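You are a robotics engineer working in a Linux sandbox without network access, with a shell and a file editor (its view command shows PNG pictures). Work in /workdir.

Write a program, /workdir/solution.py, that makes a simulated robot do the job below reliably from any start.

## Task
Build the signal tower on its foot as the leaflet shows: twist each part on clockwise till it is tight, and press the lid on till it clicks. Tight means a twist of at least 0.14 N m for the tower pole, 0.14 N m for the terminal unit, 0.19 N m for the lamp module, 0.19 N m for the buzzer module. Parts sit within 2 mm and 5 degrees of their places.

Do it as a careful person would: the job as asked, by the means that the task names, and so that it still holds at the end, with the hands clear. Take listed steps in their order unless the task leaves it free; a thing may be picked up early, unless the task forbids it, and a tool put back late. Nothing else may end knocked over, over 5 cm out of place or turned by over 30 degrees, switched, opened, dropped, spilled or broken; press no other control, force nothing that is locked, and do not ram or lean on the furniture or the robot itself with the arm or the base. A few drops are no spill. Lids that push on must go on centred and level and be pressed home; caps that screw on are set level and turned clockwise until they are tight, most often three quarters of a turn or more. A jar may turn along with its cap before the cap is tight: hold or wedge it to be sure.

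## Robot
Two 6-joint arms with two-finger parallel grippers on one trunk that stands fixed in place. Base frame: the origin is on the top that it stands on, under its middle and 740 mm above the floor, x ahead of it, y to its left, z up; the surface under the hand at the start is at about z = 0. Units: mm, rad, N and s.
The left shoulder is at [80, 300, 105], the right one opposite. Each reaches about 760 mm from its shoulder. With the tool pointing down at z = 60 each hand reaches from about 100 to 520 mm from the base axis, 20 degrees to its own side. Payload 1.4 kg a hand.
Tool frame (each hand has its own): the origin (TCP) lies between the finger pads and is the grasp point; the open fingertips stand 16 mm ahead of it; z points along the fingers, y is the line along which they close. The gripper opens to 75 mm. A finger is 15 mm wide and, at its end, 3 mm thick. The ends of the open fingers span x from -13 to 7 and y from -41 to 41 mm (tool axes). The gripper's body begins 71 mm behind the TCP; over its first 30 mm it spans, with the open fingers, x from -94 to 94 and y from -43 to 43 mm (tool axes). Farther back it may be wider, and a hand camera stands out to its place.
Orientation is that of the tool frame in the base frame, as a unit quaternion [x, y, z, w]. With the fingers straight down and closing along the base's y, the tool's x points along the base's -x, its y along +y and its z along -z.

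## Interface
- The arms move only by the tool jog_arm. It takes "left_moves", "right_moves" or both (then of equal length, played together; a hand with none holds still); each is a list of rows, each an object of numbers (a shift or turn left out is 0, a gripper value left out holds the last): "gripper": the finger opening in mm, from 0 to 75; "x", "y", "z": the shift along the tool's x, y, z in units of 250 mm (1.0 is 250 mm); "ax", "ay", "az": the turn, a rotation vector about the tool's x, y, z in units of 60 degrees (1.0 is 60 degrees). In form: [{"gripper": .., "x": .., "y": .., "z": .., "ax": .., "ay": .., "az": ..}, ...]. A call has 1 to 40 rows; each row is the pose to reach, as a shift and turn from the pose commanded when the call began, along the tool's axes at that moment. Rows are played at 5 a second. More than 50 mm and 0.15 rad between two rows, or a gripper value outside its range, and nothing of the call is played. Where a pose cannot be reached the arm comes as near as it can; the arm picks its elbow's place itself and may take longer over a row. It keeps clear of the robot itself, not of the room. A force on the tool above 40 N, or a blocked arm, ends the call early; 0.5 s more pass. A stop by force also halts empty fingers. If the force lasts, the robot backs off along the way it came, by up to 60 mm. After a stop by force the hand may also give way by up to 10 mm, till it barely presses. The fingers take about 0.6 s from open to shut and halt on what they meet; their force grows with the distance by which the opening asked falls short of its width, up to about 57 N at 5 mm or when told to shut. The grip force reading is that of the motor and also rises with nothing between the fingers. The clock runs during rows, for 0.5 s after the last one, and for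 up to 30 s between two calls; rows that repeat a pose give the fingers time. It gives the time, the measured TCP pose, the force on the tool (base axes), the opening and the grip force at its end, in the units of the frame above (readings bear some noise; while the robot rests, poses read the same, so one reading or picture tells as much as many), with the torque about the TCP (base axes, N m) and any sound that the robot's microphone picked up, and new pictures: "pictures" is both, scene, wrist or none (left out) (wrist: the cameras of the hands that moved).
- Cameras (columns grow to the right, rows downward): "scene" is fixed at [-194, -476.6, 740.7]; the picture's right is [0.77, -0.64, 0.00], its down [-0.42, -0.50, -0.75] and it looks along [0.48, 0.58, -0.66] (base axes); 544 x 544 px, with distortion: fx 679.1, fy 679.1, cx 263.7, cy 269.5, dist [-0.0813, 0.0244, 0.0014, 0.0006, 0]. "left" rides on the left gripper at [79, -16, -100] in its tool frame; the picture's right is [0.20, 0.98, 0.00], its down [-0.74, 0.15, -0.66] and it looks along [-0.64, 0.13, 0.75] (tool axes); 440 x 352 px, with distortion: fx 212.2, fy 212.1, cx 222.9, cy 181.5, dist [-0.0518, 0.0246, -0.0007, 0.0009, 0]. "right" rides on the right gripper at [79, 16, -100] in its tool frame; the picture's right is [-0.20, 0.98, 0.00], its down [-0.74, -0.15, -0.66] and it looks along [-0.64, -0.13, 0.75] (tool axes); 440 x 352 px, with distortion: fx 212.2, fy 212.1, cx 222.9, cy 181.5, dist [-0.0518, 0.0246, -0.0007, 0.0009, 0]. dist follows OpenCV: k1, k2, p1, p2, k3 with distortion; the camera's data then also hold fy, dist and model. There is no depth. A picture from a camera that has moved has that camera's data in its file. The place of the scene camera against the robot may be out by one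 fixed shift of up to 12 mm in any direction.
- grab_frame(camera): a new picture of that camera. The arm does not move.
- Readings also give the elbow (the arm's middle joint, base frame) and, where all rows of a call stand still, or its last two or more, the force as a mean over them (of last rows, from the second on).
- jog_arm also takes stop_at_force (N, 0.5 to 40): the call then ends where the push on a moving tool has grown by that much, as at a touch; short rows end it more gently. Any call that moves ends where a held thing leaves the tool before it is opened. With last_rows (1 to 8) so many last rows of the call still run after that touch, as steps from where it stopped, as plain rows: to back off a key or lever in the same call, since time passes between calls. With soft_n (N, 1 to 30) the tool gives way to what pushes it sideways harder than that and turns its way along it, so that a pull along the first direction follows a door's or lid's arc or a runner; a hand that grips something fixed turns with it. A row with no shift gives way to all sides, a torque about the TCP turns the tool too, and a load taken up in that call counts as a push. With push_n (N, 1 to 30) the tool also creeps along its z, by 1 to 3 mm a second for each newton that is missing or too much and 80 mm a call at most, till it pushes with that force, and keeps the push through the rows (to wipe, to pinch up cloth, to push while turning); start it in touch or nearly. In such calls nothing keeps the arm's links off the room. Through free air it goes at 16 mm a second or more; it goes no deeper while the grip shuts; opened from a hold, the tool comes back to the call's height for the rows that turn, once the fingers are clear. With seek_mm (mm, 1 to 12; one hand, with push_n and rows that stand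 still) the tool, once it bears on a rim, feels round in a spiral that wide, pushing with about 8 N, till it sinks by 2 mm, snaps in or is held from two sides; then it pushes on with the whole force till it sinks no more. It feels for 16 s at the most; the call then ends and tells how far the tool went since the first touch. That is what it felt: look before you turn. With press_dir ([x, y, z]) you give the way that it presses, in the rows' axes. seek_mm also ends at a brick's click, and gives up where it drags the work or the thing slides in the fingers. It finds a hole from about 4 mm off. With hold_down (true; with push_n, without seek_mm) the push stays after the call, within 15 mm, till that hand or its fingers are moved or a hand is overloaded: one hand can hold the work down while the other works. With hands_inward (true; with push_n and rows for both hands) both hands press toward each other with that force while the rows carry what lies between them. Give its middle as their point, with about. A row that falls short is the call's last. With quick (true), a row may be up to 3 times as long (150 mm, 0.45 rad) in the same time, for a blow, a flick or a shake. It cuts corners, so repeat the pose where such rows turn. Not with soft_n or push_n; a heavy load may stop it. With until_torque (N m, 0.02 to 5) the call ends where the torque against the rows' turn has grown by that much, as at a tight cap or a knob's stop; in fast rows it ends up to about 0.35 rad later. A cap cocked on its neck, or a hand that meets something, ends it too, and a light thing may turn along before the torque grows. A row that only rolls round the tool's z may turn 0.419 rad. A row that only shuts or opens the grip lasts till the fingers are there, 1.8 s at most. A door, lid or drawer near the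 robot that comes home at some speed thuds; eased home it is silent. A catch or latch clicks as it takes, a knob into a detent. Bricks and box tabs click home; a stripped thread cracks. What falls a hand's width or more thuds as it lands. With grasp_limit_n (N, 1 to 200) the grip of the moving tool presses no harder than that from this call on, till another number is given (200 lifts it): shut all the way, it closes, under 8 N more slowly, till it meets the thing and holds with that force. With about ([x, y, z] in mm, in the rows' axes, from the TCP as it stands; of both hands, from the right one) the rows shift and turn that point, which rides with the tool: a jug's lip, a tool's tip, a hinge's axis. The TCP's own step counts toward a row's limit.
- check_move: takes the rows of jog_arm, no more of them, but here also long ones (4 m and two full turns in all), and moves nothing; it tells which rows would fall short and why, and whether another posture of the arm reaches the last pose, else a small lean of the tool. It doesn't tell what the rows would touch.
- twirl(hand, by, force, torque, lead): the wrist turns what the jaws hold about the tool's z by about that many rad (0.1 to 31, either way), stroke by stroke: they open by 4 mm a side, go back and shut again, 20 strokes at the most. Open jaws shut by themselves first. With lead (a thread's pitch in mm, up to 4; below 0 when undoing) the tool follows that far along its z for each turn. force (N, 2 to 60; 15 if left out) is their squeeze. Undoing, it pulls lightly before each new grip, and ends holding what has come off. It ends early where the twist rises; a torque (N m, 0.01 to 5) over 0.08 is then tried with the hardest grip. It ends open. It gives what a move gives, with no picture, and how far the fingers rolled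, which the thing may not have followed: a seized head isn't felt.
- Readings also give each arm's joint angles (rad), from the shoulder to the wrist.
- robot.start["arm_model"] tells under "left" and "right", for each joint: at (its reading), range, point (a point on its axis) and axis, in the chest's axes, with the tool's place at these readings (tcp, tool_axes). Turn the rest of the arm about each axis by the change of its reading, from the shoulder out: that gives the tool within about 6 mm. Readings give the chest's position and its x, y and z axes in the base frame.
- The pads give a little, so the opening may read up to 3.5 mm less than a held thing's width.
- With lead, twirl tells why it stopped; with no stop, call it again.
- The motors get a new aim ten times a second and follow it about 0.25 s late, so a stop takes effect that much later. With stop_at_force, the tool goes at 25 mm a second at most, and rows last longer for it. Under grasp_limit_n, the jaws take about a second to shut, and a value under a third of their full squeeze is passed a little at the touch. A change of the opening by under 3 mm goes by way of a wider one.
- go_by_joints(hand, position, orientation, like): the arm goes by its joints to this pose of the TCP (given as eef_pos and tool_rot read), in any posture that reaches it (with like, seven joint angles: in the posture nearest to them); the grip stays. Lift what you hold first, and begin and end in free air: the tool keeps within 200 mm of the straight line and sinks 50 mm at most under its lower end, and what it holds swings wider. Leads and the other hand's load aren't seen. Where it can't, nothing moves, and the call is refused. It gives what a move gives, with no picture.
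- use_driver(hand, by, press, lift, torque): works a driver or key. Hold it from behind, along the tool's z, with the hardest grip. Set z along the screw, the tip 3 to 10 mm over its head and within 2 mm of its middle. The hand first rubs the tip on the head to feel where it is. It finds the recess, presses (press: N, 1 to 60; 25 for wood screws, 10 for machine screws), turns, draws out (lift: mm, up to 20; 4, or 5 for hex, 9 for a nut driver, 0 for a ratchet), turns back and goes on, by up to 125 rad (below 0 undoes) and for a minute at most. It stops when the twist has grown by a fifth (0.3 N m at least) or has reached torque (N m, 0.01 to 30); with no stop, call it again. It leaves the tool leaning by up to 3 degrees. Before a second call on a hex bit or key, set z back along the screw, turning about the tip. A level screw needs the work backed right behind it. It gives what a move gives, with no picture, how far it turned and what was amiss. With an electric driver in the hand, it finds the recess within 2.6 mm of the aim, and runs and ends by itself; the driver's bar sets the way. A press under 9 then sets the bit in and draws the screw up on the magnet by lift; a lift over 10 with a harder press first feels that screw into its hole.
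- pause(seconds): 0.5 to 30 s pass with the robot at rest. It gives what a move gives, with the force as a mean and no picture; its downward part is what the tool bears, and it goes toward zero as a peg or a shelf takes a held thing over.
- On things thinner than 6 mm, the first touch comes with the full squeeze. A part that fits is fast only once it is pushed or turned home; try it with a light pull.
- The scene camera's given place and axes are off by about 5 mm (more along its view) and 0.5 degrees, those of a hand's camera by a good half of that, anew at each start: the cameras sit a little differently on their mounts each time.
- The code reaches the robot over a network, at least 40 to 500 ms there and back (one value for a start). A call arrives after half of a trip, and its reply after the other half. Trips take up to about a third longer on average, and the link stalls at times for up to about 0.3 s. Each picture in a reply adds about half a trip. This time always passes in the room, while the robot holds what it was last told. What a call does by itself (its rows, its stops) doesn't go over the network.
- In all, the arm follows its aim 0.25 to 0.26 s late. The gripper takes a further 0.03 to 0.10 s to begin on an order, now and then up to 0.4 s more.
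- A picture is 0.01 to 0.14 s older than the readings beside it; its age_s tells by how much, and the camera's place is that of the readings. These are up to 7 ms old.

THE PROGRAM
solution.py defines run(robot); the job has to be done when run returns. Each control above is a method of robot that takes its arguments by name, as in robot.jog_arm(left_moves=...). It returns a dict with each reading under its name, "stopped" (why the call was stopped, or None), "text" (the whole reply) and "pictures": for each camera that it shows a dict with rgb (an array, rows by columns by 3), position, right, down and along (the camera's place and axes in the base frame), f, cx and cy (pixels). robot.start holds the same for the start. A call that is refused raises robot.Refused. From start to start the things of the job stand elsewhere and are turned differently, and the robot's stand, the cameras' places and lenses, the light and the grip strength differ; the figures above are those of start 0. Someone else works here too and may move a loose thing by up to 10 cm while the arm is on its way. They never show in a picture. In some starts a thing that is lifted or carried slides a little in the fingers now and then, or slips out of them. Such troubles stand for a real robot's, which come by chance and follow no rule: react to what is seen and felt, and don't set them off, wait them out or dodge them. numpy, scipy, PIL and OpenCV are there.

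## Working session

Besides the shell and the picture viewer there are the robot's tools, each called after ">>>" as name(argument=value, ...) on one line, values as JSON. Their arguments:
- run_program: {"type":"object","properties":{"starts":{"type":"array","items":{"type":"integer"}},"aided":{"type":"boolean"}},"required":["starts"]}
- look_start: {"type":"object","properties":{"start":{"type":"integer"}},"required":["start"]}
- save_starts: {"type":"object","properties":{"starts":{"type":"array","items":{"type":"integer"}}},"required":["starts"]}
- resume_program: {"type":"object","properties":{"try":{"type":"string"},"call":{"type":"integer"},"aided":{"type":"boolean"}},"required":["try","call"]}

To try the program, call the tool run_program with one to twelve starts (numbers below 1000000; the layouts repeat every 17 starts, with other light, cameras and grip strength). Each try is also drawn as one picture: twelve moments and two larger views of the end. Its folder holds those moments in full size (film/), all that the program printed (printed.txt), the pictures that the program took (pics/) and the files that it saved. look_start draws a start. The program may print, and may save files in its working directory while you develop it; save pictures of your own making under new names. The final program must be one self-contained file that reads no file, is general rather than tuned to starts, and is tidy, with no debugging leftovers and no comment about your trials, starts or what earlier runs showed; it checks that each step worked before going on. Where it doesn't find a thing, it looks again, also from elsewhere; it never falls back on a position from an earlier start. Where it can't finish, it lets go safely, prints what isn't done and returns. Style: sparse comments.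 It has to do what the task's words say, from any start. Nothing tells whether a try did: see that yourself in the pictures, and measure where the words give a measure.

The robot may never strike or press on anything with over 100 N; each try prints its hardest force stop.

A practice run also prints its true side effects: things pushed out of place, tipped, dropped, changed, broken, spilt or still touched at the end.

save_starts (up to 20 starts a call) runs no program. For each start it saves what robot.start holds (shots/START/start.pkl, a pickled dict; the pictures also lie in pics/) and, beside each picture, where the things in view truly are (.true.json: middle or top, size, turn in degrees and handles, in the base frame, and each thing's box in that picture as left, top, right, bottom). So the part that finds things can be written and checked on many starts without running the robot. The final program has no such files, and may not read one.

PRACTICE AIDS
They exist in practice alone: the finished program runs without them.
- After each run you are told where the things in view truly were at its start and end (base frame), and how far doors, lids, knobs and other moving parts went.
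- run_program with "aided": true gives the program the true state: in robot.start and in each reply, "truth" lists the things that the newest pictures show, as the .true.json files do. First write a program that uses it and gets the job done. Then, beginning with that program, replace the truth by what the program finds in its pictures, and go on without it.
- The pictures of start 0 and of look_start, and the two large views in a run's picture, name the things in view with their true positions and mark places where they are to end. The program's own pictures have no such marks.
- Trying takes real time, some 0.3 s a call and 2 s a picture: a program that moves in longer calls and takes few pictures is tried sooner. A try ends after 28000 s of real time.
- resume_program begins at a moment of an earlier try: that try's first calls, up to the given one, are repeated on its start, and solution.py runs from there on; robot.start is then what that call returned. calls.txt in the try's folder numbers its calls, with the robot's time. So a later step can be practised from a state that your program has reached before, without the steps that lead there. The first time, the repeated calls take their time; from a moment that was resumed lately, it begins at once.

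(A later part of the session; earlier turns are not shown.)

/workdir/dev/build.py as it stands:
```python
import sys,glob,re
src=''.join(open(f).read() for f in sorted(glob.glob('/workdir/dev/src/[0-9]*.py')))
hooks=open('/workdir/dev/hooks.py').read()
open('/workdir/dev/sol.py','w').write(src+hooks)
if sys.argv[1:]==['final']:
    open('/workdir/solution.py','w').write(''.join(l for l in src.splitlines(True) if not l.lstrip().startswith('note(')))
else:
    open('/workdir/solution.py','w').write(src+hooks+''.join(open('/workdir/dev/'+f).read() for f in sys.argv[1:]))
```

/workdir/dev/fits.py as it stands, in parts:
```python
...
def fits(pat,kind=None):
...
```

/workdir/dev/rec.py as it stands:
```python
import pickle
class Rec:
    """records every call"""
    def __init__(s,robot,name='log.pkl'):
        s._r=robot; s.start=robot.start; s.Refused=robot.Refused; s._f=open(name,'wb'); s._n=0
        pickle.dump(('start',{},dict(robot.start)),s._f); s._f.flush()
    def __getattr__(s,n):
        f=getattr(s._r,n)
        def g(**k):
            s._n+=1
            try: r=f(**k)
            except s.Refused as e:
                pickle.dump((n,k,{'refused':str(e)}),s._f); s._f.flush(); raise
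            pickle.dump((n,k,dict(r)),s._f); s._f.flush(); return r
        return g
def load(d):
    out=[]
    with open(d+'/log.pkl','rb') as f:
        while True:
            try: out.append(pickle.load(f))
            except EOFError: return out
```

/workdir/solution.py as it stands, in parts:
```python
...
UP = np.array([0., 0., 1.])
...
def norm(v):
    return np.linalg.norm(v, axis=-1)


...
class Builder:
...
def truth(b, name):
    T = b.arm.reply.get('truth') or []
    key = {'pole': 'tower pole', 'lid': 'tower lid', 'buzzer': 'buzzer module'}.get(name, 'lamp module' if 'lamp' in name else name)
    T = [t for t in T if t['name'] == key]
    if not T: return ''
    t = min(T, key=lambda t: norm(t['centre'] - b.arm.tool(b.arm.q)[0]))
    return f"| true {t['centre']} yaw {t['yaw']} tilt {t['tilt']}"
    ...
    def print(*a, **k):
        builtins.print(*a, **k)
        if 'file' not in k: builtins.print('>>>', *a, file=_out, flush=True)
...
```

```bash
cd /workdir; cp dev/final_v2.py solution.py; grep -v "route\|stroke\|  step\|tower \|search" runs/049_start73/notes.txt | cut -c1-200 | sed -n '5,44p'; echo; grep "identify\|dropped" runs/049_start90/notes.txt | cut -c1-200 | sed -n '4,14p'; grep search runs/049_start90/notes.txt | grep "red" | cut -c1-160 | sed -n 1,16p
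```

```text
[48] follow pole [0.5  0.44] [ 0.3 -0.9 -0.6] [-0.2  0.5 -0. ] [-0.2  0.5 -0. ] 23.6
[53] dropped pole 5 28 [244.38  -6.76  90.6 ] | true [201.0, -18.0, 13.0] yaw -129.0 tilt 90
>>> pole: FORCED DROP
[65] identify pole [(0.39, [204.0, -20.0, 12.0], [0.7, -0.7, 0.0]), (0.38, [198.0, -14.0, 12.0], [-0.7, 0.7, 0.0]), (0.34, [198.0, -14.0, 12.0], [-0.9, 0.4, 0.0])]
[73] identify pole [(0.3, [496.0, 127.0, 12.0], [-0.0, 1.0, 0.0]), (0.28, [508.0, 107.0, 12.0], [1.0, -0.0, 0.0]), (0.27, [496.0, 125.0, 12.0], [0.0, -1.0, 0.0])]
[82] identify pole [(0.25, [295.0, 173.0, 46.0], [0.0, -0.0, 1.0]), (0.12, [11.0, 50.0, 29.0], [0.0, 0.0, 1.0])]
[91] identify pole [(0.49, [197.0, -15.0, 12.0], [-0.8, 0.6, 0.0]), (0.43, [203.0, -21.0, 12.0], [0.7, -0.7, 0.0]), (0.35, [199.0, -13.0, 12.0], [-0.9, 0.4, 0.0])]
[91] forced ends 1.2788216226564537 [-3.  0. 10.]
[94] locate pole 0.57 [-1.6 -0.3 -0.1] [-0.02 -0.02  0.03] 1.0 | true [201.0, -18.0, 13.0] yaw -129.0 tilt 90
[96] locate pole 0.73 [-0.1  0.6 -0.4] [0.   0.   0.01] 1.0 | true [201.0, -18.0, 13.0] yaw -129.0 tilt 90
[106] follow pole [0.86 0.17] [  6.6 -11.    4.6] [-0.5 -0.3 -0.1] [0.1 0.1 0.4] 58.3
[107] put away pole 0 [160.  -65.   12.3] [-1. -0. -0.] 2.0
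[123] identify pole [(0.53, [162.0, -68.0, 12.0], [-1.0, -0.0, 0.0]), (0.39, [170.0, -68.0, 12.0], [1.0, -0.0, 0.0]), (0.32, [162.0, -64.0, 12.0], [-0.9, -0.4, 0.0])]
[123] rescue pole right [-1.71  4.16 -3.14]
[125] locate pole 0.04 False False False | true [210.0, -4.0, 13.0] yaw 154.0 tilt 90
>>> pole: it is not where it was
[136] identify pole [(0.6, [208.0, 7.0, 12.0], [0.4, 0.9, 0.0]), (0.59, [204.0, -1.0, 12.0], [-0.4, -0.9, 0.0]), (0.37, [200.0, 7.0, 12.0], [-0.0, -1.0, 0.0])]
[136] rescue pole right [2.41 3.13 0.  ]
[138] locate pole 0.63 [0.1 0.3 0.7] [ 0.   -0.   -0.01] 0.0 | true [210.0, -4.0, 13.0] yaw 154.0 tilt 90
[140] locate pole 0.8 [ 0.1  1.  -0.2] [ 0. -0. -0.] -0.0 | true [210.0, -4.0, 13.0] yaw 154.0 tilt 90
[144] follow pole [0.8  0.72] [ 1.2  2.6 -0. ] [-0.7 -0.2 -0.6] [-0.1  0.1 -0.2] 23.2
[145] meeting 688 50 7
[147] follow pole [0.85 0.72] [ 2.4  4.8 -1.8] [ 0.  -0.1  0.1] [ 0.1 -0.1 -0.2] 23.2
[149] offered 0.43 [-0.6  0.   0.6] [339.62 -31.55 294.85] | true [340.0, -41.0, 296.0] yaw 152.0 tilt 86
[151] offered 0.39 [-0.4  1.3  0.5] [339.   -31.53 295.42] | true [340.0, -41.0, 296.0] yaw 152.0 tilt 86
[159] follow pole [0.51 0.41] [ 0.8 -1.  -0. ] [ 0.5 -0.7  0.1] [ 0.3 -0.2 -0.3] 23.6
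[159] put away pole 0 [ 415.   -125.     29.25] [0. 0. 1.] 0.1
[182] identify pole [(0.61, [420.0, -128.0, 29.0], [-0.0, 0.0, 1.0]), (0.13, [295.0, 173.0, 46.0], [-0.0, -0.0, 1.0])]
[182] plan pole 3.4 left [ 0.56  0.67 -0.98] [ 2.75  1.12 -2.12] None
[185] locate pole 0.36 [-1.2 -2.9  2.4] [-0. -0. -0.] 0.7 | true [422.0, -131.0, 30.0] yaw 107.0 tilt 180
[187] locate pole 0.45 [ 2.6 -2.4  2.2] [-0. -0. -0.] -1.0 | true [422.0, -131.0, 30.0] yaw 107.0 tilt 180
[192] follow pole [0.43 0.35] [-3.7  5.5  0.3] [-0.1  0.1 -0.2] [ 0.2  0.4 -0. ] 23.2
[195] follow pole [0.34 0.25] [-3.2 -6.9  1.4] [-0.1 -0.1 -0.4] [-0.7  0.4 -0. ] 23.2
[195] follow pole [0.34 0.22] [-4.3 -9.6  3.3] [ 0.   0.  -0.3] [-0.1  0.2 -0. ] 23.2
[195] offset [ 0.8 -3.2 39.9] [-0.7  0.9] | true [297.0, 161.0, 77.0] yaw -133.0 tilt 178
[197] follow pole [0.37 0.31] [-3.5 -7.8 -6.2] [ 0.   0.2 -0.1] [-0.1  0.2 -0. ] 23.2
[197] follow pole [0.36 0.32] [-3.1 -7.  -7.2] [ 0.1  0.2 -0.2] [ 0.1  0.2 -0. ] 23.2
[197] offset [-0.4 -1.5 25.3] [-0.3  0.8] | true [296.0, 163.0, 62.0] yaw -133.0 tilt 179
[205] follow pole [0.39 0.23] [-3.3 -7.8 -1.4] [-0.   0.4 -0.2] [-0.1  0.3 -0. ] 23.2
[205] offset [ 0.5  0.8 15.8] [-0.1  0.3] | true [297.0, 164.0, 53.0] yaw -132.0 tilt 180

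[117] identify pole [(0.74, [419.0, -128.0, 29.0], [0.0, 0.0, 1.0]), (0.27, [295.0, 173.0, 46.0], [-0.0, 0.0, 1.0])]
[308] dropped green lamp 8 20 [381.09  55.94 183.19] | true [351.0, 35.0, 21.0] yaw 43.0 tilt 0
[322] identify green lamp [(0.61, [335.0, -182.0, 20.0], [-0.0, 0.0, 1.0]), (0.61, [335.0, -182.0, 20.0], [-0.0, 0.0, 1.0]), (0.51, [335.0, -182.0, 20.0], [-0.0, -0.0, -1.0])]
[418] dropped red lamp 7 18 [308.58  27.89 270.39] | true [300.0, 170.0, 158.0] yaw 147.0 tilt 0
[430] identify red lamp [(0.14, [294.0, 173.0, 194.0], [-0.0, -0.0, 1.0])]
[434] identify red lamp [(0.14, [294.0, 173.0, 194.0], [-0.0, -0.0, 1.0])]
[443] identify red lamp [(0.29, [389.0, -294.0, 20.0], [-0.0, -0.0, 1.0]), (0.29, [391.0, -299.0, 20.0], [0.0, 0.0, 1.0]), (0.14, [294.0, 173.0, 194.0], [-0.0, -0.0, 1.0])]
[453] identify red lamp [(0.19, [423.0, -371.0, 25.0], [-0.9, -0.4, 0.0]), (0.18, [409.0, -329.0, 20.0], [-0.0, -0.0, 1.0]), (0.16, [294.0, 173.0, 194.0], [0.0, -0.0, 1.0])]
[462] identify red lamp [(0.16, [294.0, 173.0, 194.0], [0.0, -0.0, 1.0])]
[469] identify red lamp [(0.0, [294.0, 173.0, 194.0], [0.0, 0.0, 1.0])]
[473] identify red lamp [(0.14, [294.0, 173.0, 194.0], [0.0, 0.0, 1.0])]
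[38] search red lamp 1 [(0.38, [347.0, 37.0])]
[426] search red lamp 72 [(0.14, [360.0, 216.0]), (0.09, [362.0, 219.0]), (0.08, [387.0, 213.0])]
[430] search red lamp 73 [(0.1, [661.0, 36.0]), (0.09, [663.0, 1.0]), (0.09, [669.0, 8.0])]
[434] search red lamp 79 [(0.07, [492.0, 88.0]), (0.07, [521.0, 120.0]), (0.07, [487.0, 438.0])]
[439] search red lamp 81 [(0.1, [391.0, -305.0]), (0.08, [487.0, 438.0]), (0.07, [389.0, -317.0])]
[443] search red lamp 81 [(0.13, [389.0, -294.0]), (0.11, [391.0, -299.0]), (0.1, [429.0, -344.0])]
[448] search red lamp 81 [(0.1, [429.0, -344.0]), (0.07, [492.0, 88.0]), (0.07, [521.0, 120.0])]
[453] search red lamp 79 [(0.09, [409.0, -329.0]), (0.08, [442.0, -363.0]), (0.08, [447.0, -484.0])]
[458] search red lamp 79 [(0.1, [219.0, 723.0]), (0.09, [212.0, 717.0]), (0.09, [235.0, 732.0])]
[462] search red lamp 79 [(0.08, [447.0, -484.0]), (0.08, [433.0, -460.0]), (0.08, [433.0, -481.0])]
[469] search red lamp 72 [(0.07, [521.0, 138.0]), (0.07, [496.0, 130.0]), (0.07, [494.0, 83.0])]
[473] search red lamp 73 [(0.07, [522.0, 107.0]), (0.07, [524.0, 137.0]), (0.07, [493.0, 84.0])]
[478] search red lamp 74 [(0.11, [396.0, -303.0]), (0.08, [468.0, 128.0]), (0.08, [443.0, -317.0])]
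[482] search red lamp 79 [(0.14, [397.0, -297.0]), (0.08, [397.0, -307.0]), (0.08, [524.0, 138.0])]
[487] search red lamp 79 [(0.07, [524.0, 137.0]), (0.07, [495.0, 86.0]), (0.07, [505.0, 133.0])]
[491] search red lamp 79 [(0.07, [524.0, 137.0]), (0.07, [495.0, 86.0]), (0.07, [505.0, 133.0])]
```

```bash
cd /workdir/dev; python3 build.py; cp final_v2.py ../solution.py; cat > p1.py <<'E'
from fits import *
import re
sol.note=lambda *a,**k: None
cases=[]
for d in sorted(glob.glob('/workdir/runs/0[34]*/notes.txt')):
    run=d.split('/')[-2]
    ev=[(int(l[1:l.index(']')]),eval(l[l.index('[('):])[0]) for l in open(d) if '] identify pole [(' in l]
    if not ev or not glob.glob(f'/workdir/runs/{run}/fits.pkl'): continue
    try: F=[f for f in fits(run,'look') if f['name']=='pole']
    except Exception as e: continue
    for n,(s,mid,ax) in ev:
        P=[f for f in F if n-14<=f['n']<=n][-4:]
        T=[t for f in P[-2:] for t in f['TT'] or [] if t['name']=='tower pole']
        if not T or norm((np.array(T[-1]['centre'])-mid)[:2])>22 or T[-1]['centre'][2]>32: continue
        t=T[-1]; yaw=np.radians(t['yaw'])
        if t['tilt'] in (0,180): axis=UP*(1 if t['tilt']==0 else -1)
        else: axis=None
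        others=[o for m,o in P[-1]['known'].items() if m!='pole']
        cases.append((run,n,[f['p'] for f in P],others,np.array(mid),np.array(ax),t))
for c in cases:
    for p in c[2]: p.lens=dict(p.lens)
pickle.dump(cases,open('/tmp/p1.pkl','wb'))
for c in cases: print(c[0],c[1],len(c[2]),c[4],c[5],{k:c[6][k] for k in c[6] if k not in('name','box','size')})
E
python3 p1.py | cut -c1-190 | tail -70
```

```text
038_start12 64 4 [242.  63.  12.] [-0.9 -0.5  0. ] {'centre': [241.0, 65.0, 13.0], 'yaw': 119.0, 'tilt': 90, 'foot_top_z': [-4.0, 29.0]}
038_start12 111 4 [147.  56.  29.] [0. 0. 1.] {'centre': [146.0, 61.0, 30.0], 'yaw': -137.0, 'tilt': 0, 'foot_top_z': [0.0, 59.0]}
038_start3 63 4 [ 154. -281.   12.] [0.9 0.4 0. ] {'centre': [154.0, -279.0, 13.0], 'yaw': 115.0, 'tilt': 90, 'foot_top_z': [-5.0, 30.0]}
039_start30 55 4 [ 241. -258.   29.] [-0.  0.  1.] {'centre': [256.0, -258.0, 30.0], 'yaw': 128.0, 'tilt': 0, 'foot_top_z': [0.0, 59.0]}
039_start35 46 4 [296. 112.  29.] [-0. -0.  1.] {'centre': [295.0, 113.0, 30.0], 'yaw': 90.0, 'tilt': 0, 'foot_top_z': [0.0, 59.0]}
039_start36 46 4 [356. -34.  29.] [0. 0. 1.] {'centre': [363.0, -34.0, 30.0], 'yaw': 38.0, 'tilt': 0, 'foot_top_z': [0.0, 59.0]}
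039_start38 46 4 [369. 142.  29.] [ 0. -0.  1.] {'centre': [364.0, 139.0, 30.0], 'yaw': 175.0, 'tilt': 0, 'foot_top_z': [0.0, 59.0]}
039_start39 46 4 [175. -66.  29.] [0. 0. 1.] {'centre': [181.0, -69.0, 30.0], 'yaw': -115.0, 'tilt': 0, 'foot_top_z': [0.0, 59.0]}
039_start40 54 4 [195. 175.  29.] [0. 0. 1.] {'centre': [210.0, 176.0, 30.0], 'yaw': 45.0, 'tilt': 0, 'foot_top_z': [0.0, 59.0]}
039_start41 46 4 [ 422. -117.   29.] [0. 0. 1.] {'centre': [420.0, -118.0, 30.0], 'yaw': 174.0, 'tilt': 0, 'foot_top_z': [0.0, 59.0]}
039_start42 55 4 [145. -38.  29.] [-0. -0.  1.] {'centre': [146.0, -43.0, 30.0], 'yaw': -86.0, 'tilt': 0, 'foot_top_z': [0.0, 59.0]}
044_start64 65 4 [ 249. -251.   29.] [-0.  0.  1.] {'centre': [264.0, -251.0, 30.0], 'yaw': 139.0, 'tilt': 0, 'foot_top_z': [0.0, 59.0]}
044_start65 70 4 [359. -91.  29.] [0. 0. 1.] {'centre': [362.0, -81.0, 30.0], 'yaw': -115.0, 'tilt': 0, 'foot_top_z': [0.0, 59.0]}
044_start66 73 4 [ 187. -243.   12.] [-0.7 -0.7  0. ] {'centre': [187.0, -243.0, 13.0], 'yaw': 134.0, 'tilt': 90, 'foot_top_z': [-5.0, 30.0]}
044_start67 68 4 [309. 251.  29.] [ 0. -0.  1.] {'centre': [307.0, 248.0, 30.0], 'yaw': -162.0, 'tilt': 0, 'foot_top_z': [0.0, 59.0]}
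044_start68 78 4 [136. -18.  12.] [0.8 0.6 0. ] {'centre': [138.0, -22.0, 13.0], 'yaw': 129.0, 'tilt': 90, 'foot_top_z': [-1.0, 26.0]}
044_start69 68 4 [481. 357.  12.] [-0.8  0.6  0. ] {'centre': [482.0, 355.0, 12.0], 'yaw': -129.0, 'tilt': 90, 'foot_top_z': [-5.0, 30.0]}
044_start69 76 4 [485. 355.  12.] [ 0.9 -0.4  0. ] {'centre': [482.0, 355.0, 12.0], 'yaw': -129.0, 'tilt': 90, 'foot_top_z': [-5.0, 30.0]}
044_start69 199 4 [487. 357.  12.] [ 0.7 -0.7  0. ] {'centre': [482.0, 355.0, 12.0], 'yaw': -129.0, 'tilt': 90, 'foot_top_z': [-5.0, 30.0]}
044_start69 226 4 [486. 356.  12.] [ 0.8 -0.6  0. ] {'centre': [482.0, 355.0, 12.0], 'yaw': -129.0, 'tilt': 90, 'foot_top_z': [-5.0, 30.0]}
044_start70 69 4 [344.  -5.  29.] [ 0. -0.  1.] {'centre': [349.0, -7.0, 30.0], 'yaw': 63.0, 'tilt': 0, 'foot_top_z': [0.0, 59.0]}
044_start71 69 4 [ 220. -180.   12.] [0.4 0.9 0. ] {'centre': [216.0, -188.0, 13.0], 'yaw': 156.0, 'tilt': 90, 'foot_top_z': [-1.0, 27.0]}
044_start71 656 4 [225.  73.  12.] [ 0.9 -0.4  0. ] {'centre': [224.0, 75.0, 13.0], 'yaw': -125.0, 'tilt': 90, 'foot_top_z': [-5.0, 30.0]}
045_start64 64 4 [ 246. -254.   29.] [0. 0. 1.] {'centre': [263.0, -253.0, 30.0], 'yaw': 139.0, 'tilt': 0, 'foot_top_z': [0.0, 59.0]}
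045_start65 65 4 [359. -89.  29.] [0. 0. 1.] {'centre': [362.0, -80.0, 30.0], 'yaw': -115.0, 'tilt': 0, 'foot_top_z': [0.0, 59.0]}
045_start69 65 4 [330. 222.  12.] [ 0.9 -0.4  0. ] {'centre': [330.0, 223.0, 12.0], 'yaw': 60.0, 'tilt': 90, 'foot_top_z': [-3.0, 28.0]}
045_start69 97 4 [ 373. -305.   12.] [ 0. -1.  0.] {'centre': [371.0, -302.0, 13.0], 'yaw': -180.0, 'tilt': 90, 'foot_top_z': [-4.0, 29.0]}
045_start69 146 4 [174.  72.  29.] [0. 0. 1.] {'centre': [173.0, 72.0, 30.0], 'yaw': 5.0, 'tilt': 0, 'foot_top_z': [0.0, 59.0]}
045_start70 67 4 [309.  -7.  12.] [-1. -0.  0.] {'centre': [313.0, -8.0, 13.0], 'yaw': 93.0, 'tilt': 90, 'foot_top_z': [-5.0, 30.0]}
045_start70 113 4 [341. -35.  29.] [0. 0. 1.] {'centre': [346.0, -34.0, 30.0], 'yaw': 19.0, 'tilt': 0, 'foot_top_z': [0.0, 59.0]}
045_start71 66 4 [ 211. -199.   12.] [0.4 0.9 0. ] {'centre': [207.0, -206.0, 13.0], 'yaw': 154.0, 'tilt': 90, 'foot_top_z': [-3.0, 28.0]}
045_start71 174 4 [ 209. -207.   12.] [-0.4 -0.9  0. ] {'centre': [207.0, -206.0, 13.0], 'yaw': 154.0, 'tilt': 90, 'foot_top_z': [-3.0, 28.0]}
047_start65 93 4 [  93. -176.   12.] [-0.4  0.9  0. ] {'centre': [98.0, -172.0, 13.0], 'yaw': 27.0, 'tilt': 90, 'foot_top_z': [-4.0, 29.0]}
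047_start65 134 4 [221. 344.  12.] [-1. -0.  0.] {'centre': [217.0, 349.0, 13.0], 'yaw': 92.0, 'tilt': 90, 'foot_top_z': [-4.0, 29.0]}
047_start65 177 4 [146.  69.  29.] [0. 0. 1.] {'centre': [147.0, 74.0, 30.0], 'yaw': -82.0, 'tilt': 0, 'foot_top_z': [0.0, 59.0]}
047_start71 65 4 [ 213. -205.   12.] [-0.4 -0.9  0. ] {'centre': [212.0, -203.0, 13.0], 'yaw': 158.0, 'tilt': 90, 'foot_top_z': [-3.0, 28.0]}
047_start71 119 4 [415. 340.  29.] [0. 0. 1.] {'centre': [413.0, 338.0, 30.0], 'yaw': 0.0, 'tilt': 0, 'foot_top_z': [0.0, 59.0]}
047_start73 69 4 [ 248. -114.   12.] [ 0.4 -0.9  0. ] {'centre': [253.0, -116.0, 13.0], 'yaw': -152.0, 'tilt': 90, 'foot_top_z': [-4.0, 29.0]}
047_start73 95 4 [ 192. -158.   12.] [ 1. -0.  0.] {'centre': [195.0, -159.0, 13.0], 'yaw': -91.0, 'tilt': 90, 'foot_top_z': [-5.0, 30.0]}
048_start73 72 4 [187. -34.  12.] [-0.9 -0.4  0. ] {'centre': [193.0, -37.0, 13.0], 'yaw': -72.0, 'tilt': 90, 'foot_top_z': [-2.0, 27.0]}
048_start75 68 4 [ 398. -108.   29.] [0. 0. 1.] {'centre': [396.0, -107.0, 30.0], 'yaw': -177.0, 'tilt': 0, 'foot_top_z': [0.0, 59.0]}
048_start77 70 4 [218.  75.  29.] [0. 0. 1.] {'centre': [204.0, 77.0, 30.0], 'yaw': 110.0, 'tilt': 0, 'foot_top_z': [0.0, 59.0]}
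048_start79 65 4 [ 279. -392.   29.] [0. 0. 1.] {'centre': [282.0, -392.0, 30.0], 'yaw': -17.0, 'tilt': 0, 'foot_top_z': [0.0, 59.0]}
049_start73 65 4 [204. -20.  12.] [ 0.7 -0.7  0. ] {'centre': [201.0, -18.0, 13.0], 'yaw': -129.0, 'tilt': 90, 'foot_top_z': [-5.0, 30.0]}
049_start73 91 4 [197. -15.  12.] [-0.8  0.6  0. ] {'centre': [201.0, -18.0, 13.0], 'yaw': -129.0, 'tilt': 90, 'foot_top_z': [-5.0, 30.0]}
049_start73 123 4 [162. -68.  12.] [-1. -0.  0.] {'centre': [166.0, -71.0, 13.0], 'yaw': -91.0, 'tilt': 90, 'foot_top_z': [-2.0, 27.0]}
049_start73 136 4 [208.   7.  12.] [0.4 0.9 0. ] {'centre': [210.0, -4.0, 13.0], 'yaw': 154.0, 'tilt': 90, 'foot_top_z': [-4.0, 29.0]}
049_start73 182 4 [ 420. -128.   29.] [-0.  0.  1.] {'centre': [422.0, -131.0, 30.0], 'yaw': 107.0, 'tilt': 180, 'foot_top_z': [0.0, 59.0]}
049_start73 360 4 [417. -38.  29.] [-0.  0.  1.] {'centre': [421.0, -39.0, 30.0], 'yaw': 130.0, 'tilt': 180, 'foot_top_z': [0.0, 59.0]}
049_start73 530 4 [140. 161.  29.] [-0. -0.  1.] {'centre': [147.0, 161.0, 30.0], 'yaw': 152.0, 'tilt': 180, 'foot_top_z': [0.0, 59.0]}
049_start73 681 4 [143. 164.  29.] [0. 0. 1.] {'centre': [147.0, 162.0, 30.0], 'yaw': 146.0, 'tilt': 180, 'foot_top_z': [0.0, 59.0]}
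049_start90 74 4 [168. -17.  12.] [-0.7  0.7  0. ] {'centre': [173.0, -17.0, 13.0], 'yaw': -136.0, 'tilt': 90, 'foot_top_z': [-3.0, 28.0]}
049_start90 117 4 [ 419. -128.   29.] [0. 0. 1.] {'centre': [422.0, -130.0, 30.0], 'yaw': 148.0, 'tilt': 0, 'foot_top_z': [0.0, 59.0]}
```

```bash
cd /workdir; cmp solution.py dev/final_v2.py && echo same; ls dev; ls dev/src dev/src_v2; wc dev/src/*; ls runs | tail -20
```

```text
same
__pycache__
all.sh
arm0.py
arm1.py
ba.py
base.py
build.py
c1.py
c2.py
c3.py
c4.py
c5.py
cal0.pkl
cal1.pkl
cal6.pkl
cam.py
close1.py
d1.py
d2.py
d3.py
d4.py
d5.py
d6.py
d7.py
drift.py
e1.py
e2.py
e3.py
e4.py
e_chk.py
ed.py
ex1.py
final_v1.py
final_v2.py
fit1.py
fit2.py
fit3.py
fits.py
fr1.py
fr2.py
h1.py
hand1.py
hm.py
hooks.py
jl.py
jq.py
kin.py
layouts.py
leaf0.png
lg.py
m0.png
m1.png
m1.py
m2.png
m2.py
m3.py
m4.py
m5.py
m6.py
model.py
mont.py
o1.py
o2.py
o3.py
o4.py
off1.py
off2.py
off3.py
off4.py
off5.py
p1.py
pics.py
prof1.py
prof2.py
r1.py
rec.py
sc.py
see.py
share.py
show.sh
slips.py
sol.py
sph.txt
src
src_v1
src_v2
stiff.py
sum.py
sv1.py
t1.py
t10.py
t11.py
t12.py
t13.py
t14.py
t15.py
t2.py
t3.py
t4.py
t5.py
t6.py
t7.py
t8.py
t9.py
tq.py
v.png
dev/src:
1_arm.py
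2_see.py
3_table.py
4_job.py

dev/src_v2:
1_arm.py
2_see.py
3_table.py
4_job.py
  247  1459 11126 dev/src/1_arm.py
  339  2530 18757 dev/src/2_see.py
  256  1669 14421 dev/src/3_table.py
  594  3532 30991 dev/src/4_job.py
 1436  9190 75295 total
046_start104
046_start105
046_start106
046_start107
046_start108
046_start109
046_start110
046_start111
046_start112
046_start113
047_start65
047_start71
047_start73
047_start74
048_start73
048_start75
048_start77
048_start79
049_start73
049_start90
```

```bash
cd /workdir; cat dev/src/2_see.py
```

```text
# ---- The things and how they look ----

def lamp(colour):
    return [(24.8, .3, 5.5, 'dark'), (24.7, 5.5, 33.5, colour), (24.7, 33.5, 35.2, 'dark'), (19.9, 35.9, 40.7, 'dark')]


# Every thing is a stack of cylinders: radius, bottom, top, material.
SHAPES = {
    'foot': [(36, 0, 3.1, 'dark'), (16, 3.1, 13.8, None), (8.7, 13.8, 22.4, 'steel')],
    'pole': [(12.3, .2, 50, 'mirror'), (8.45, 50.3, 58.9, 'steel')],
    'terminal unit': [(17.2, 0, 16.6, 'dark'), (25, 16.6, 35.6, 'dark'), (20.2, 36.1, 41.5, 'dark')],
    'green lamp': lamp('green'),
    'amber lamp': lamp('amber'),
    'red lamp': lamp('red'),
    'buzzer': [(25, .1, 35.4, 'steel'), (20.2, 36.1, 41.2, 'grey')],
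    'lid': [(24.9, 0, 11.5, 'dark'), (17, 11.5, 14.5, None)],
}
# What gives a thing away, in the order of the search: material, height, distance from the axis and size of the patch.
CUES = {
    'green lamp': ('green', 19, 25, 30),
    'amber lamp': ('amber', 19, 25, 30),
    'red lamp': ('red', 19, 25, 30),
    'foot': ('sheen', 3, 0, 70),
    'lid': ('sheen', 10, 0, 50),
    'buzzer': ('grey', 38, 0, 45),
    'terminal unit': ('sheen', 34, 0, 50),
    'pole': ('grey', 55, 0, 18),
}
FALLEN_CUE = ('any', 15, 0, 40)
MATERIALS = ('dark', 'sheen', 'green', 'amber', 'red', 'grey', 'steel', 'mirror', 'any', 'table')
HAND_SHADOW = 200
FINGER = np.array([[7, 0, 16], [-13, 0, 16], [7, 3, 16], [-13, 3, 16], [5, 0, -57], [5, 20, -57], [-105, 0, -62], [-105, 20, -62]])
GRID = np.stack(np.meshgrid(np.arange(-80, 640, 3.), np.arange(-722, 722, 3.), [0], indexing='ij'), -1)[:, :, 0]


def likeness(colour):
    """How much log colours, taken relative to the table's, look like each material."""
    r, g, b = np.moveaxis(colour, -1, 0)
    light = (r + g + b) / 3
    plain = ramp(abs(r - g + .08), .4, .2)
    dark = plain * ramp(light, -.3, -.65)
    grey = plain * ramp(b - r, .06, .18) * ramp(b - r, .9, .6) * ramp(light, -1., -.6)
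    table = ramp(abs(b - r), .15, .08) * ramp(abs(r - g), .1, .05) * ramp(light, -1., -.7)
    return np.stack([dark, np.maximum(dark, .8 * grey),
                     ramp(g - r, .15, .4) * ramp(g - b, .08, .22),
                     ramp(g - b, .12, .3) * ramp(r - g, .1, .25) * ramp(r - g, .8, .6),
                     ramp(r - g, .2, .45) * ramp(g - b, .18, .08),
                     grey, np.maximum(grey, .4 * plain), plain * ramp(light, -1.3, -.8), 1 - table, table], -1)


class Thing:
    def __init__(self, shape, origin, axis=UP):
        self.shape, self.origin, self.axis = shape, np.array(origin, float), np.array(axis, float)
        self.height = shape[-1][2]
        self.radius = max(ring[0] for ring in shape)
        self.middle = self.origin + self.axis * self.height / 2
        self.bulk = np.hypot(self.radius, self.height / 2)

    def shifted(self, shift):
        return Thing(self.shape, self.origin + shift, self.axis)

    def headed(self, direction):
        """Turned on the table, so that its axis heads this way."""
        axis = np.r_[unit(direction[:2]) * norm(self.axis[:2]), self.axis[2]]
        return Thing(self.shape, self.middle - axis * self.height / 2, axis)

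    def out_of(self, p, R):
        return Thing(self.shape, p + R @ self.origin, R @ self.axis)

    def within(self, p, R):
        return Thing(self.shape, (self.origin - p) @ R, self.axis @ R)

    def solids(self):
        """The shape with rings of about the same radius joined."""
        solids = []
        for r, low, high, _ in self.shape:
            if solids and abs(solids[-1][0] - r) < 6:
                solids[-1] = (max(r, solids[-1][0]), solids[-1][1], high)
            else:
                solids.append((r, low, high))
        return solids

    def distance(self, points):
        z = (points - self.origin) @ self.axis
        out = np.sqrt(np.maximum(((points - self.origin) ** 2).sum(-1) - z ** 2, 0))
        gaps = [(out - r, np.maximum(low - z, z - high)) for r, low, high in self.solids()]
        return np.min([np.where((a > 0) & (b > 0), np.hypot(a, b), np.maximum(a, b)) for a, b in gaps], 0)

    def rims(self):
        out = rot(2, np.arange(20) * np.pi / 10)[:, 0] @ frame_about(self.axis)
        return [self.origin + np.concatenate([(r + 1.5) * out + z * self.axis for z in (low - 1, high + 1)])
                for r, low, high in self.solids()]

    def hides(self, points, eye):
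        start, ray = points - self.origin, eye - points
        z, dz = start @ self.axis, ray @ self.axis + 1e-9
        start, ray = start - np.outer(z, self.axis), ray - np.outer(dz, self.axis)
        r, low, high = np.array([ring[:3] for ring in self.shape], float).T[..., None]
        enter, leave = np.sort(np.clip([(low - z) / dz, (high - z) / dz], 0, 1), 0)
        t = np.clip(-(start * ray).sum(1) / ((ray * ray).sum(1) + 1e-9), enter, leave)
        return ((leave > enter) & (norm(start + t[..., None] * ray) < r)).any(0)

    def outline(self, eye, step):
        """Visible edge points, with their tangents, the way to the inside and its material."""
        front = eye - self.origin
        front -= self.axis * (front @ self.axis)
        distance, front = norm(front) + 1e-9, unit(front)
        side = np.cross(self.axis, front)
        edges = []
        for r, low, high, material in self.shape:
            if material is None:
                continue
            if material in ('steel', 'grey') and norm(eye - self.middle) < HAND_SHADOW:
                material = 'sheen'
            angle = np.linspace(0, 2 * np.pi, int(2 * np.pi * r / step), endpoint=False)
            graze = np.arccos(min(r / distance, 1))
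            heights = np.arange(low + step / 2, high - 1, step)
            for a, z, inward in ((angle, low, 1), (angle, high, -1), (graze, heights, 0), (-graze, heights, 0)):
                a, z = np.broadcast_arrays(a, z)
                out = np.outer(np.cos(a), front) + np.outer(np.sin(a), side)
                edges.append((self.origin + r * out + np.outer(z, self.axis), out,
                              np.cross(self.axis, out) if inward else np.tile(self.axis, (len(a), 1)),
                              inward * self.axis - .3 * out,
                              np.full(len(a), MATERIALS.index('sheen' if material == 'dark' and inward < 0 else material))))
        points, out, tangent, inward, material = map(np.concatenate, zip(*edges))
        seen = ~self.hides(points + .3 * out + .2 * unit(eye - points), eye)
        return points[seen], tangent[seen], inward[seen], material[seen]


def resting(name, point, axis=UP):
    """A thing on the table with its middle over this point."""
    thing = Thing(SHAPES[name], np.zeros(3), axis)
    depth = max(r * norm(axis[:2]) - z * axis[2] for r, *ends, _ in thing.shape for z in ends)
    return thing.shifted([*(point[:2] - thing.middle[:2]), depth])


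def stances(name):
    """The axes with which a fallen thing can come to rest."""
    tilts = {'lid': (), 'terminal unit': (1.19, np.pi / 2)}.get(name, (np.pi / 2,))
    return [UP, -UP] + [rot(2, i * np.pi / 8) @ rot(1, tilt) @ UP for tilt in tilts for i in range(16)]


class Picture:
    def __init__(self, arm, data):
        self.arm, self.q, self.gap, self.lens = arm, arm.q, arm.gap, data
        self.image = data['rgb'].astype(np.float32)
        self.jitter = np.zeros(6)
        self.aim()
        self.blocked = np.zeros(self.image.shape[:2], np.uint8)
        body = [[x, y, z] for x in (-105, 3) for y in (-52, 52) for z in (-65, -90)]
        finger = FINGER + [0, self.gap / 2, 0]
        for solid in (body, finger, finger * [1, -1, 1]):
            self.cover(self.blocked, solid @ self.tool[1].T + self.tool[0])
        self.blocked = cv2.dilate(self.blocked, np.ones((9, 9), np.uint8))

    def aim(self):
        self.eye, self.axes = self.arm.camera(self.q + self.jitter)
        self.tool = self.arm.tool(self.q + self.jitter)

    def project(self, points):
        X = (points - self.eye) @ self.axes
        x, y = np.moveaxis(np.clip(X[..., :2] / np.maximum(X[..., 2:], 1), -2, 2), -1, 0)
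        k1, k2, p1, p2, k3 = self.lens['dist']
        r2 = x * x + y * y
        scale = 1 + r2 * (k1 + r2 * (k2 + r2 * k3))
        return np.stack([self.lens['f'] * (x * scale + 2 * p1 * x * y + p2 * (r2 + 2 * x * x)) + self.lens['cx'],
                         self.lens['fy'] * (y * scale + 2 * p2 * x * y + p1 * (r2 + 2 * y * y)) + self.lens['cy']], -1)

    def cover(self, mask, points):
        if ((points - self.eye) @ self.axes[:, 2]).min() > 10:
            cv2.fillConvexPoly(mask, cv2.convexHull(self.project(points).round().astype(np.int32)), 1)

    def in_view(self, points, covered_by=()):
        covered = np.zeros_like(self.blocked)
        for thing in covered_by:
            for rim in thing.rims():
                self.cover(covered, rim)
        uv = self.project(points)
        size = np.array(self.blocked.shape[::-1])
        u, v = np.moveaxis(np.clip(uv, 0, size - 1).astype(int), -1, 0)
        local = (points - self.tool[0]) @ self.tool[1]
        between = (abs(local[..., 1]) < self.gap / 2 + 4) & (local[..., 2] > -45) & (norm(local) < 70)
        ahead = (points - self.eye) @ self.axes[:, 2] > 10
        return ahead & ((uv > 4) & (uv < size - 5)).all(-1) & (between | (self.blocked[v, u] == 0)) & (covered[v, u] == 0)

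    def sample(self, uv, image=None):
        grid = uv.reshape(len(uv), -1, 2).astype(np.float32)
        image = self.image if image is None else image
        values = cv2.remap(image, grid, None, cv2.INTER_LINEAR, borderMode=cv2.BORDER_REPLICATE)
        return values.reshape(uv.shape[:-1] + image.shape[2:])

    def colour(self, uv):
        return np.log(self.sample(uv) + 12) - self.arm.table_colour

    def edges(self, thing, others=(), step=3.):
        """The outline in view: points, outward normals in the picture, materials, and how complete it is."""
        points, tangent, inward, material = thing.outline(self.eye, step)
        seen = self.in_view(points, [o for o in others if norm(o.middle - self.eye) < norm(thing.middle - self.eye)])
        points, tangent, inward, material = points[seen], tangent[seen], inward[seen], material[seen]
        uv = self.project(points)
        normal = unit((self.project(points + tangent) - uv) @ rot(2, np.pi / 2)[:2, :2])
        normal *= -np.sign(((self.project(points + inward) - uv) * normal).sum(1))[:, None]
        return points, normal, material, min(1, len(points) / np.clip(len(seen), 30, 600 / step))

    def response(self, uv, normal, material):
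        deep, inner, outer, far = (self.colour(uv + d * normal) for d in (-3, -1.2, 1.2, 3))
        step = inner - outer - .4 * (deep - far)
        contrast = norm(step) + 1.5 * norm(np.diff(step, axis=-1))
        fits = np.maximum(*(likeness(c)[..., np.arange(len(material)), material] for c in (inner, deep)))
        return contrast ** 2 / (contrast ** 2 + .03) * fits

    def score(self, thing, others=()):
        points, normal, material, share = self.edges(thing, others)
        return self.response(self.project(points), normal, material).mean() if share > .3 else 0

    def marks(self, name, thing):
        """From -1 to 1: whether what tells a thing's ends apart shows where it should."""
        angles = np.arange(48) * np.pi / 24
        ring, top = rot(2, angles)[:, 0] @ frame_about(thing.axis), thing.origin + thing.height * thing.axis
        facing = unit(self.eye - thing.middle) @ thing.axis
        if name == 'pole':
            across = unit(np.cross(self.eye - top, thing.axis))
            solid = 1 - likeness(self.colour(self.project(top - 3 * thing.axis + np.outer([-4, 0, 4, -13, 13], across))))[:, -1]
            shown, facing = ramp(solid[:3].mean() - solid[3:].mean(), 0, .6), 1 + min(facing, 0) * 1.3
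        elif name == 'lid':
            hollow, rim = (self.colour(self.project(thing.origin + r * ring)).mean(-1) for r in (19, 22.7))
            shown, facing = ramp(np.median(rim - hollow), .08, .18), -facing
        else:
            red, _, blue = self.colour(self.project(top + 12 * ring)).T
            shown = ramp(abs((red - blue) @ np.exp(6j * angles)) / max(facing, .3), 1.4, 3.2)
        return (2 * shown - 1) * ramp(facing, .25, .5) * (name != 'foot') * self.in_view(top + 12 * ring).all()

    def match(self, thing, reach, depth=0., others=(), plane=None, trust=0., least=.45):
        """Slides an outline across the line of sight, or in the plane with this normal; gives the best score and place."""
        points, normal, material, share = self.edges(thing, others, 5.)
        if share < least:
            return 0, thing
        ray = thing.middle - self.eye
        pixel = norm(ray) / self.lens['f']
        steps = (1.4 * pixel, 1.4 * pixel, norm(ray) * pixel / thing.radius)
        spans = [np.arange(-round(r / s), round(r / s) + 1) * s for r, s in zip((reach, reach, depth), steps)]
        shifts = np.stack(np.meshgrid(*spans), -1).reshape(-1, 3) @ frame_about(unit(ray) if plane is None else plane)
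        scores = np.concatenate([self.response(self.project(points + batch[:, None]), normal, material).mean(1)
                                 for batch in np.array_split(shifts, len(shifts) // 1000 + 1)])
        best = (scores * (1 - trust * ramp(norm(shifts), 2, 9))).argmax()
        return scores[best], thing.shifted(shifts[best])

    def lacks(self, thing, others):
        """Whether a thing's place is in plain view and empty."""
        return self.edges(thing, others, 5.)[3] > .6 and self.match(thing, 12, others=others)[0] < .25

    def measure(self, thing, others=(), shift=3., lean=.03, start=None):
        """Fits the outline to the edges, keeping near the given pose by about this shift and lean."""
        moved = np.zeros(6)
        if start:
            moved, thing = np.r_[start.origin - thing.origin, np.cross(thing.axis, start.axis)], start
        offsets = np.arange(-3.5, 3.6, .5)
        prior = 1 / np.r_[np.full(3, shift), np.full(3, lean), .25] ** 2
        for window in (1.6, 1.2, 1.):
            points, normal, material, _ = self.edges(thing, others)
            if len(points) < 15:
                return None
            uv = self.project(points)[:, None] + offsets[:, None] * normal[:, None]
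            profile = self.sample(uv)
            slope = norm(profile[:, 2:] - profile[:, :-2])
            inside = likeness(self.colour(uv[:, 1:-1] - 1.5 * normal[:, None]))[np.arange(len(uv)), :, material]
            peaks = (slope[:, 1:-1] >= slope[:, 2:]) & (slope[:, 1:-1] > slope[:, :-2])
            merit = peaks * (np.sqrt(slope) * (.1 + inside) * np.exp(-.5 * (offsets[1:-1] / window) ** 2))[:, 1:-1]
            rows, k = np.arange(len(uv)), merit.argmax(1) + 1
            before, peak, after = slope[rows, k - 1], slope[rows, k], slope[rows, k + 1]
            error = offsets[k + 1] + .25 * (after - before) / np.maximum(2 * peak - before - after, 1e-3)
            trust = peaks.any(1) * peak ** 2 / (peak ** 2 + 18 ** 2) * (.1 + inside[rows, k])
            J = np.stack([((self.project(points + d) - self.project(points - d)) * normal).sum(1) / 2 for d in np.eye(3)], 1)
            J = np.c_[J, np.cross(points - thing.origin, J), np.ones(len(J))]
            step = np.zeros(7)
            for scale in (1.5, .8, .5, .5):
                weight = trust / (1 + ((error - J @ step) / scale) ** 2) ** 2
                weight *= 12 / .3 ** 2 / max(weight.sum(), 25)
                H, g = J.T * weight @ J, J.T * weight @ error
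                step = np.linalg.solve(H + np.diag(prior), g - prior * np.r_[moved, 0])
            moved += step[:6]
            thing = Thing(thing.shape, thing.origin + step[:3], turn(step[3:6]) @ thing.axis)
        # The seventh unknown, how far blur swells the outline, is eliminated.
        H[6, 6] += prior[6]
        g = g[:6] - H[:6, 6] * g[6] / H[6, 6]
        H = H[:6, :6] - np.outer(H[:6, 6], H[:6, 6]) / H[6, 6]
        L = np.linalg.cholesky(H + 1e-6 * np.eye(6)).T
        return Sighting(self, thing, L, np.linalg.solve(L.T, g - H @ step[:6]))


class Sighting:
    """What one picture tells of a thing's pose: the fit, and equations for it in the camera's frame."""

    def __init__(self, picture, fitted, equations, target):
        self.picture, self.fitted, self.target = picture, fitted, target
        self.seen = fitted.within(picture.eye, picture.axes)
        self.equations = equations @ np.kron(np.eye(2), picture.axes)

    def residual(self, eye, axes, origin):
        origin = ((origin - eye)[..., None, :] @ axes)[..., 0, :]
        offset = np.concatenate([origin - self.seen.origin, np.cross(self.seen.axis, UP @ axes)], -1)
        return offset @ self.equations.T - self.target


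# Spread of an arm's errors: joint zeros, base turn and shift, camera turn and shift.
ERROR_SPREAD = np.array([.008, .012, .012, .04, .04, .04, .006, .015, .006, 10, 4, 6, .006, .006, .006, 3, 3, 3])
JITTER = .0015


def calibrate(arms, places, sightings):
    """Finds the arms' errors and the places of standing things together, from (name, sighting) pairs."""
    pictures, names = list(dict.fromkeys(s.picture for _, s in sightings)), list(places)
    first_picture = 18 * len(arms)
    first_place = first_picture + 6 * len(pictures)
    spread = np.r_[np.tile(ERROR_SPREAD, len(arms)), np.full(6 * len(pictures), JITTER), np.full(2 * len(names), 200)]
    nudges = np.r_[np.zeros((1, 18)), np.diag(ERROR_SPREAD * .01)]
    for scale in (30, 10, 5, 3, 3):
        x = np.concatenate([a.error for a in arms] + [p.jitter for p in pictures] + [np.zeros(2 * len(names))])
        H, g = np.diag(spread ** -2.), -x * spread ** -2.
        cameras = {p: p.arm.camera(p.q + p.jitter, p.arm.error + nudges) for p in pictures}
        for name, s in sightings:
            eye, axes = cameras[s.picture]
            r = s.residual(eye, axes, places[name])
            by_arm = (r[1:] - r[0]).T / (ERROR_SPREAD * .01)
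            J = np.c_[by_arm, by_arm[:, :6], s.equations[:, :3] @ axes[0].T[:, :2]]
            at = np.r_[18 * arms.index(s.picture.arm) + np.arange(18), first_picture + 6 * pictures.index(s.picture) + np.arange(6),
                       first_place + 2 * names.index(name) + np.arange(2)]
            weight = 1 / (1 + (norm(r[0]) / scale) ** 2)
            H[np.ix_(at, at)] += weight * J.T @ J
            g[at] -= weight * J.T @ r[0]
        step = np.linalg.solve(H, g)
        for arm, d in zip(arms, step[:first_picture].reshape(-1, 18)):
            arm.error = arm.error + d
        for picture, d in zip(pictures, step[first_picture:first_place].reshape(-1, 6)):
            picture.jitter = picture.jitter + d
        for name, d in zip(names, step[first_place:].reshape(-1, 2)):
            places[name] = places[name] + [*d, 0]
```

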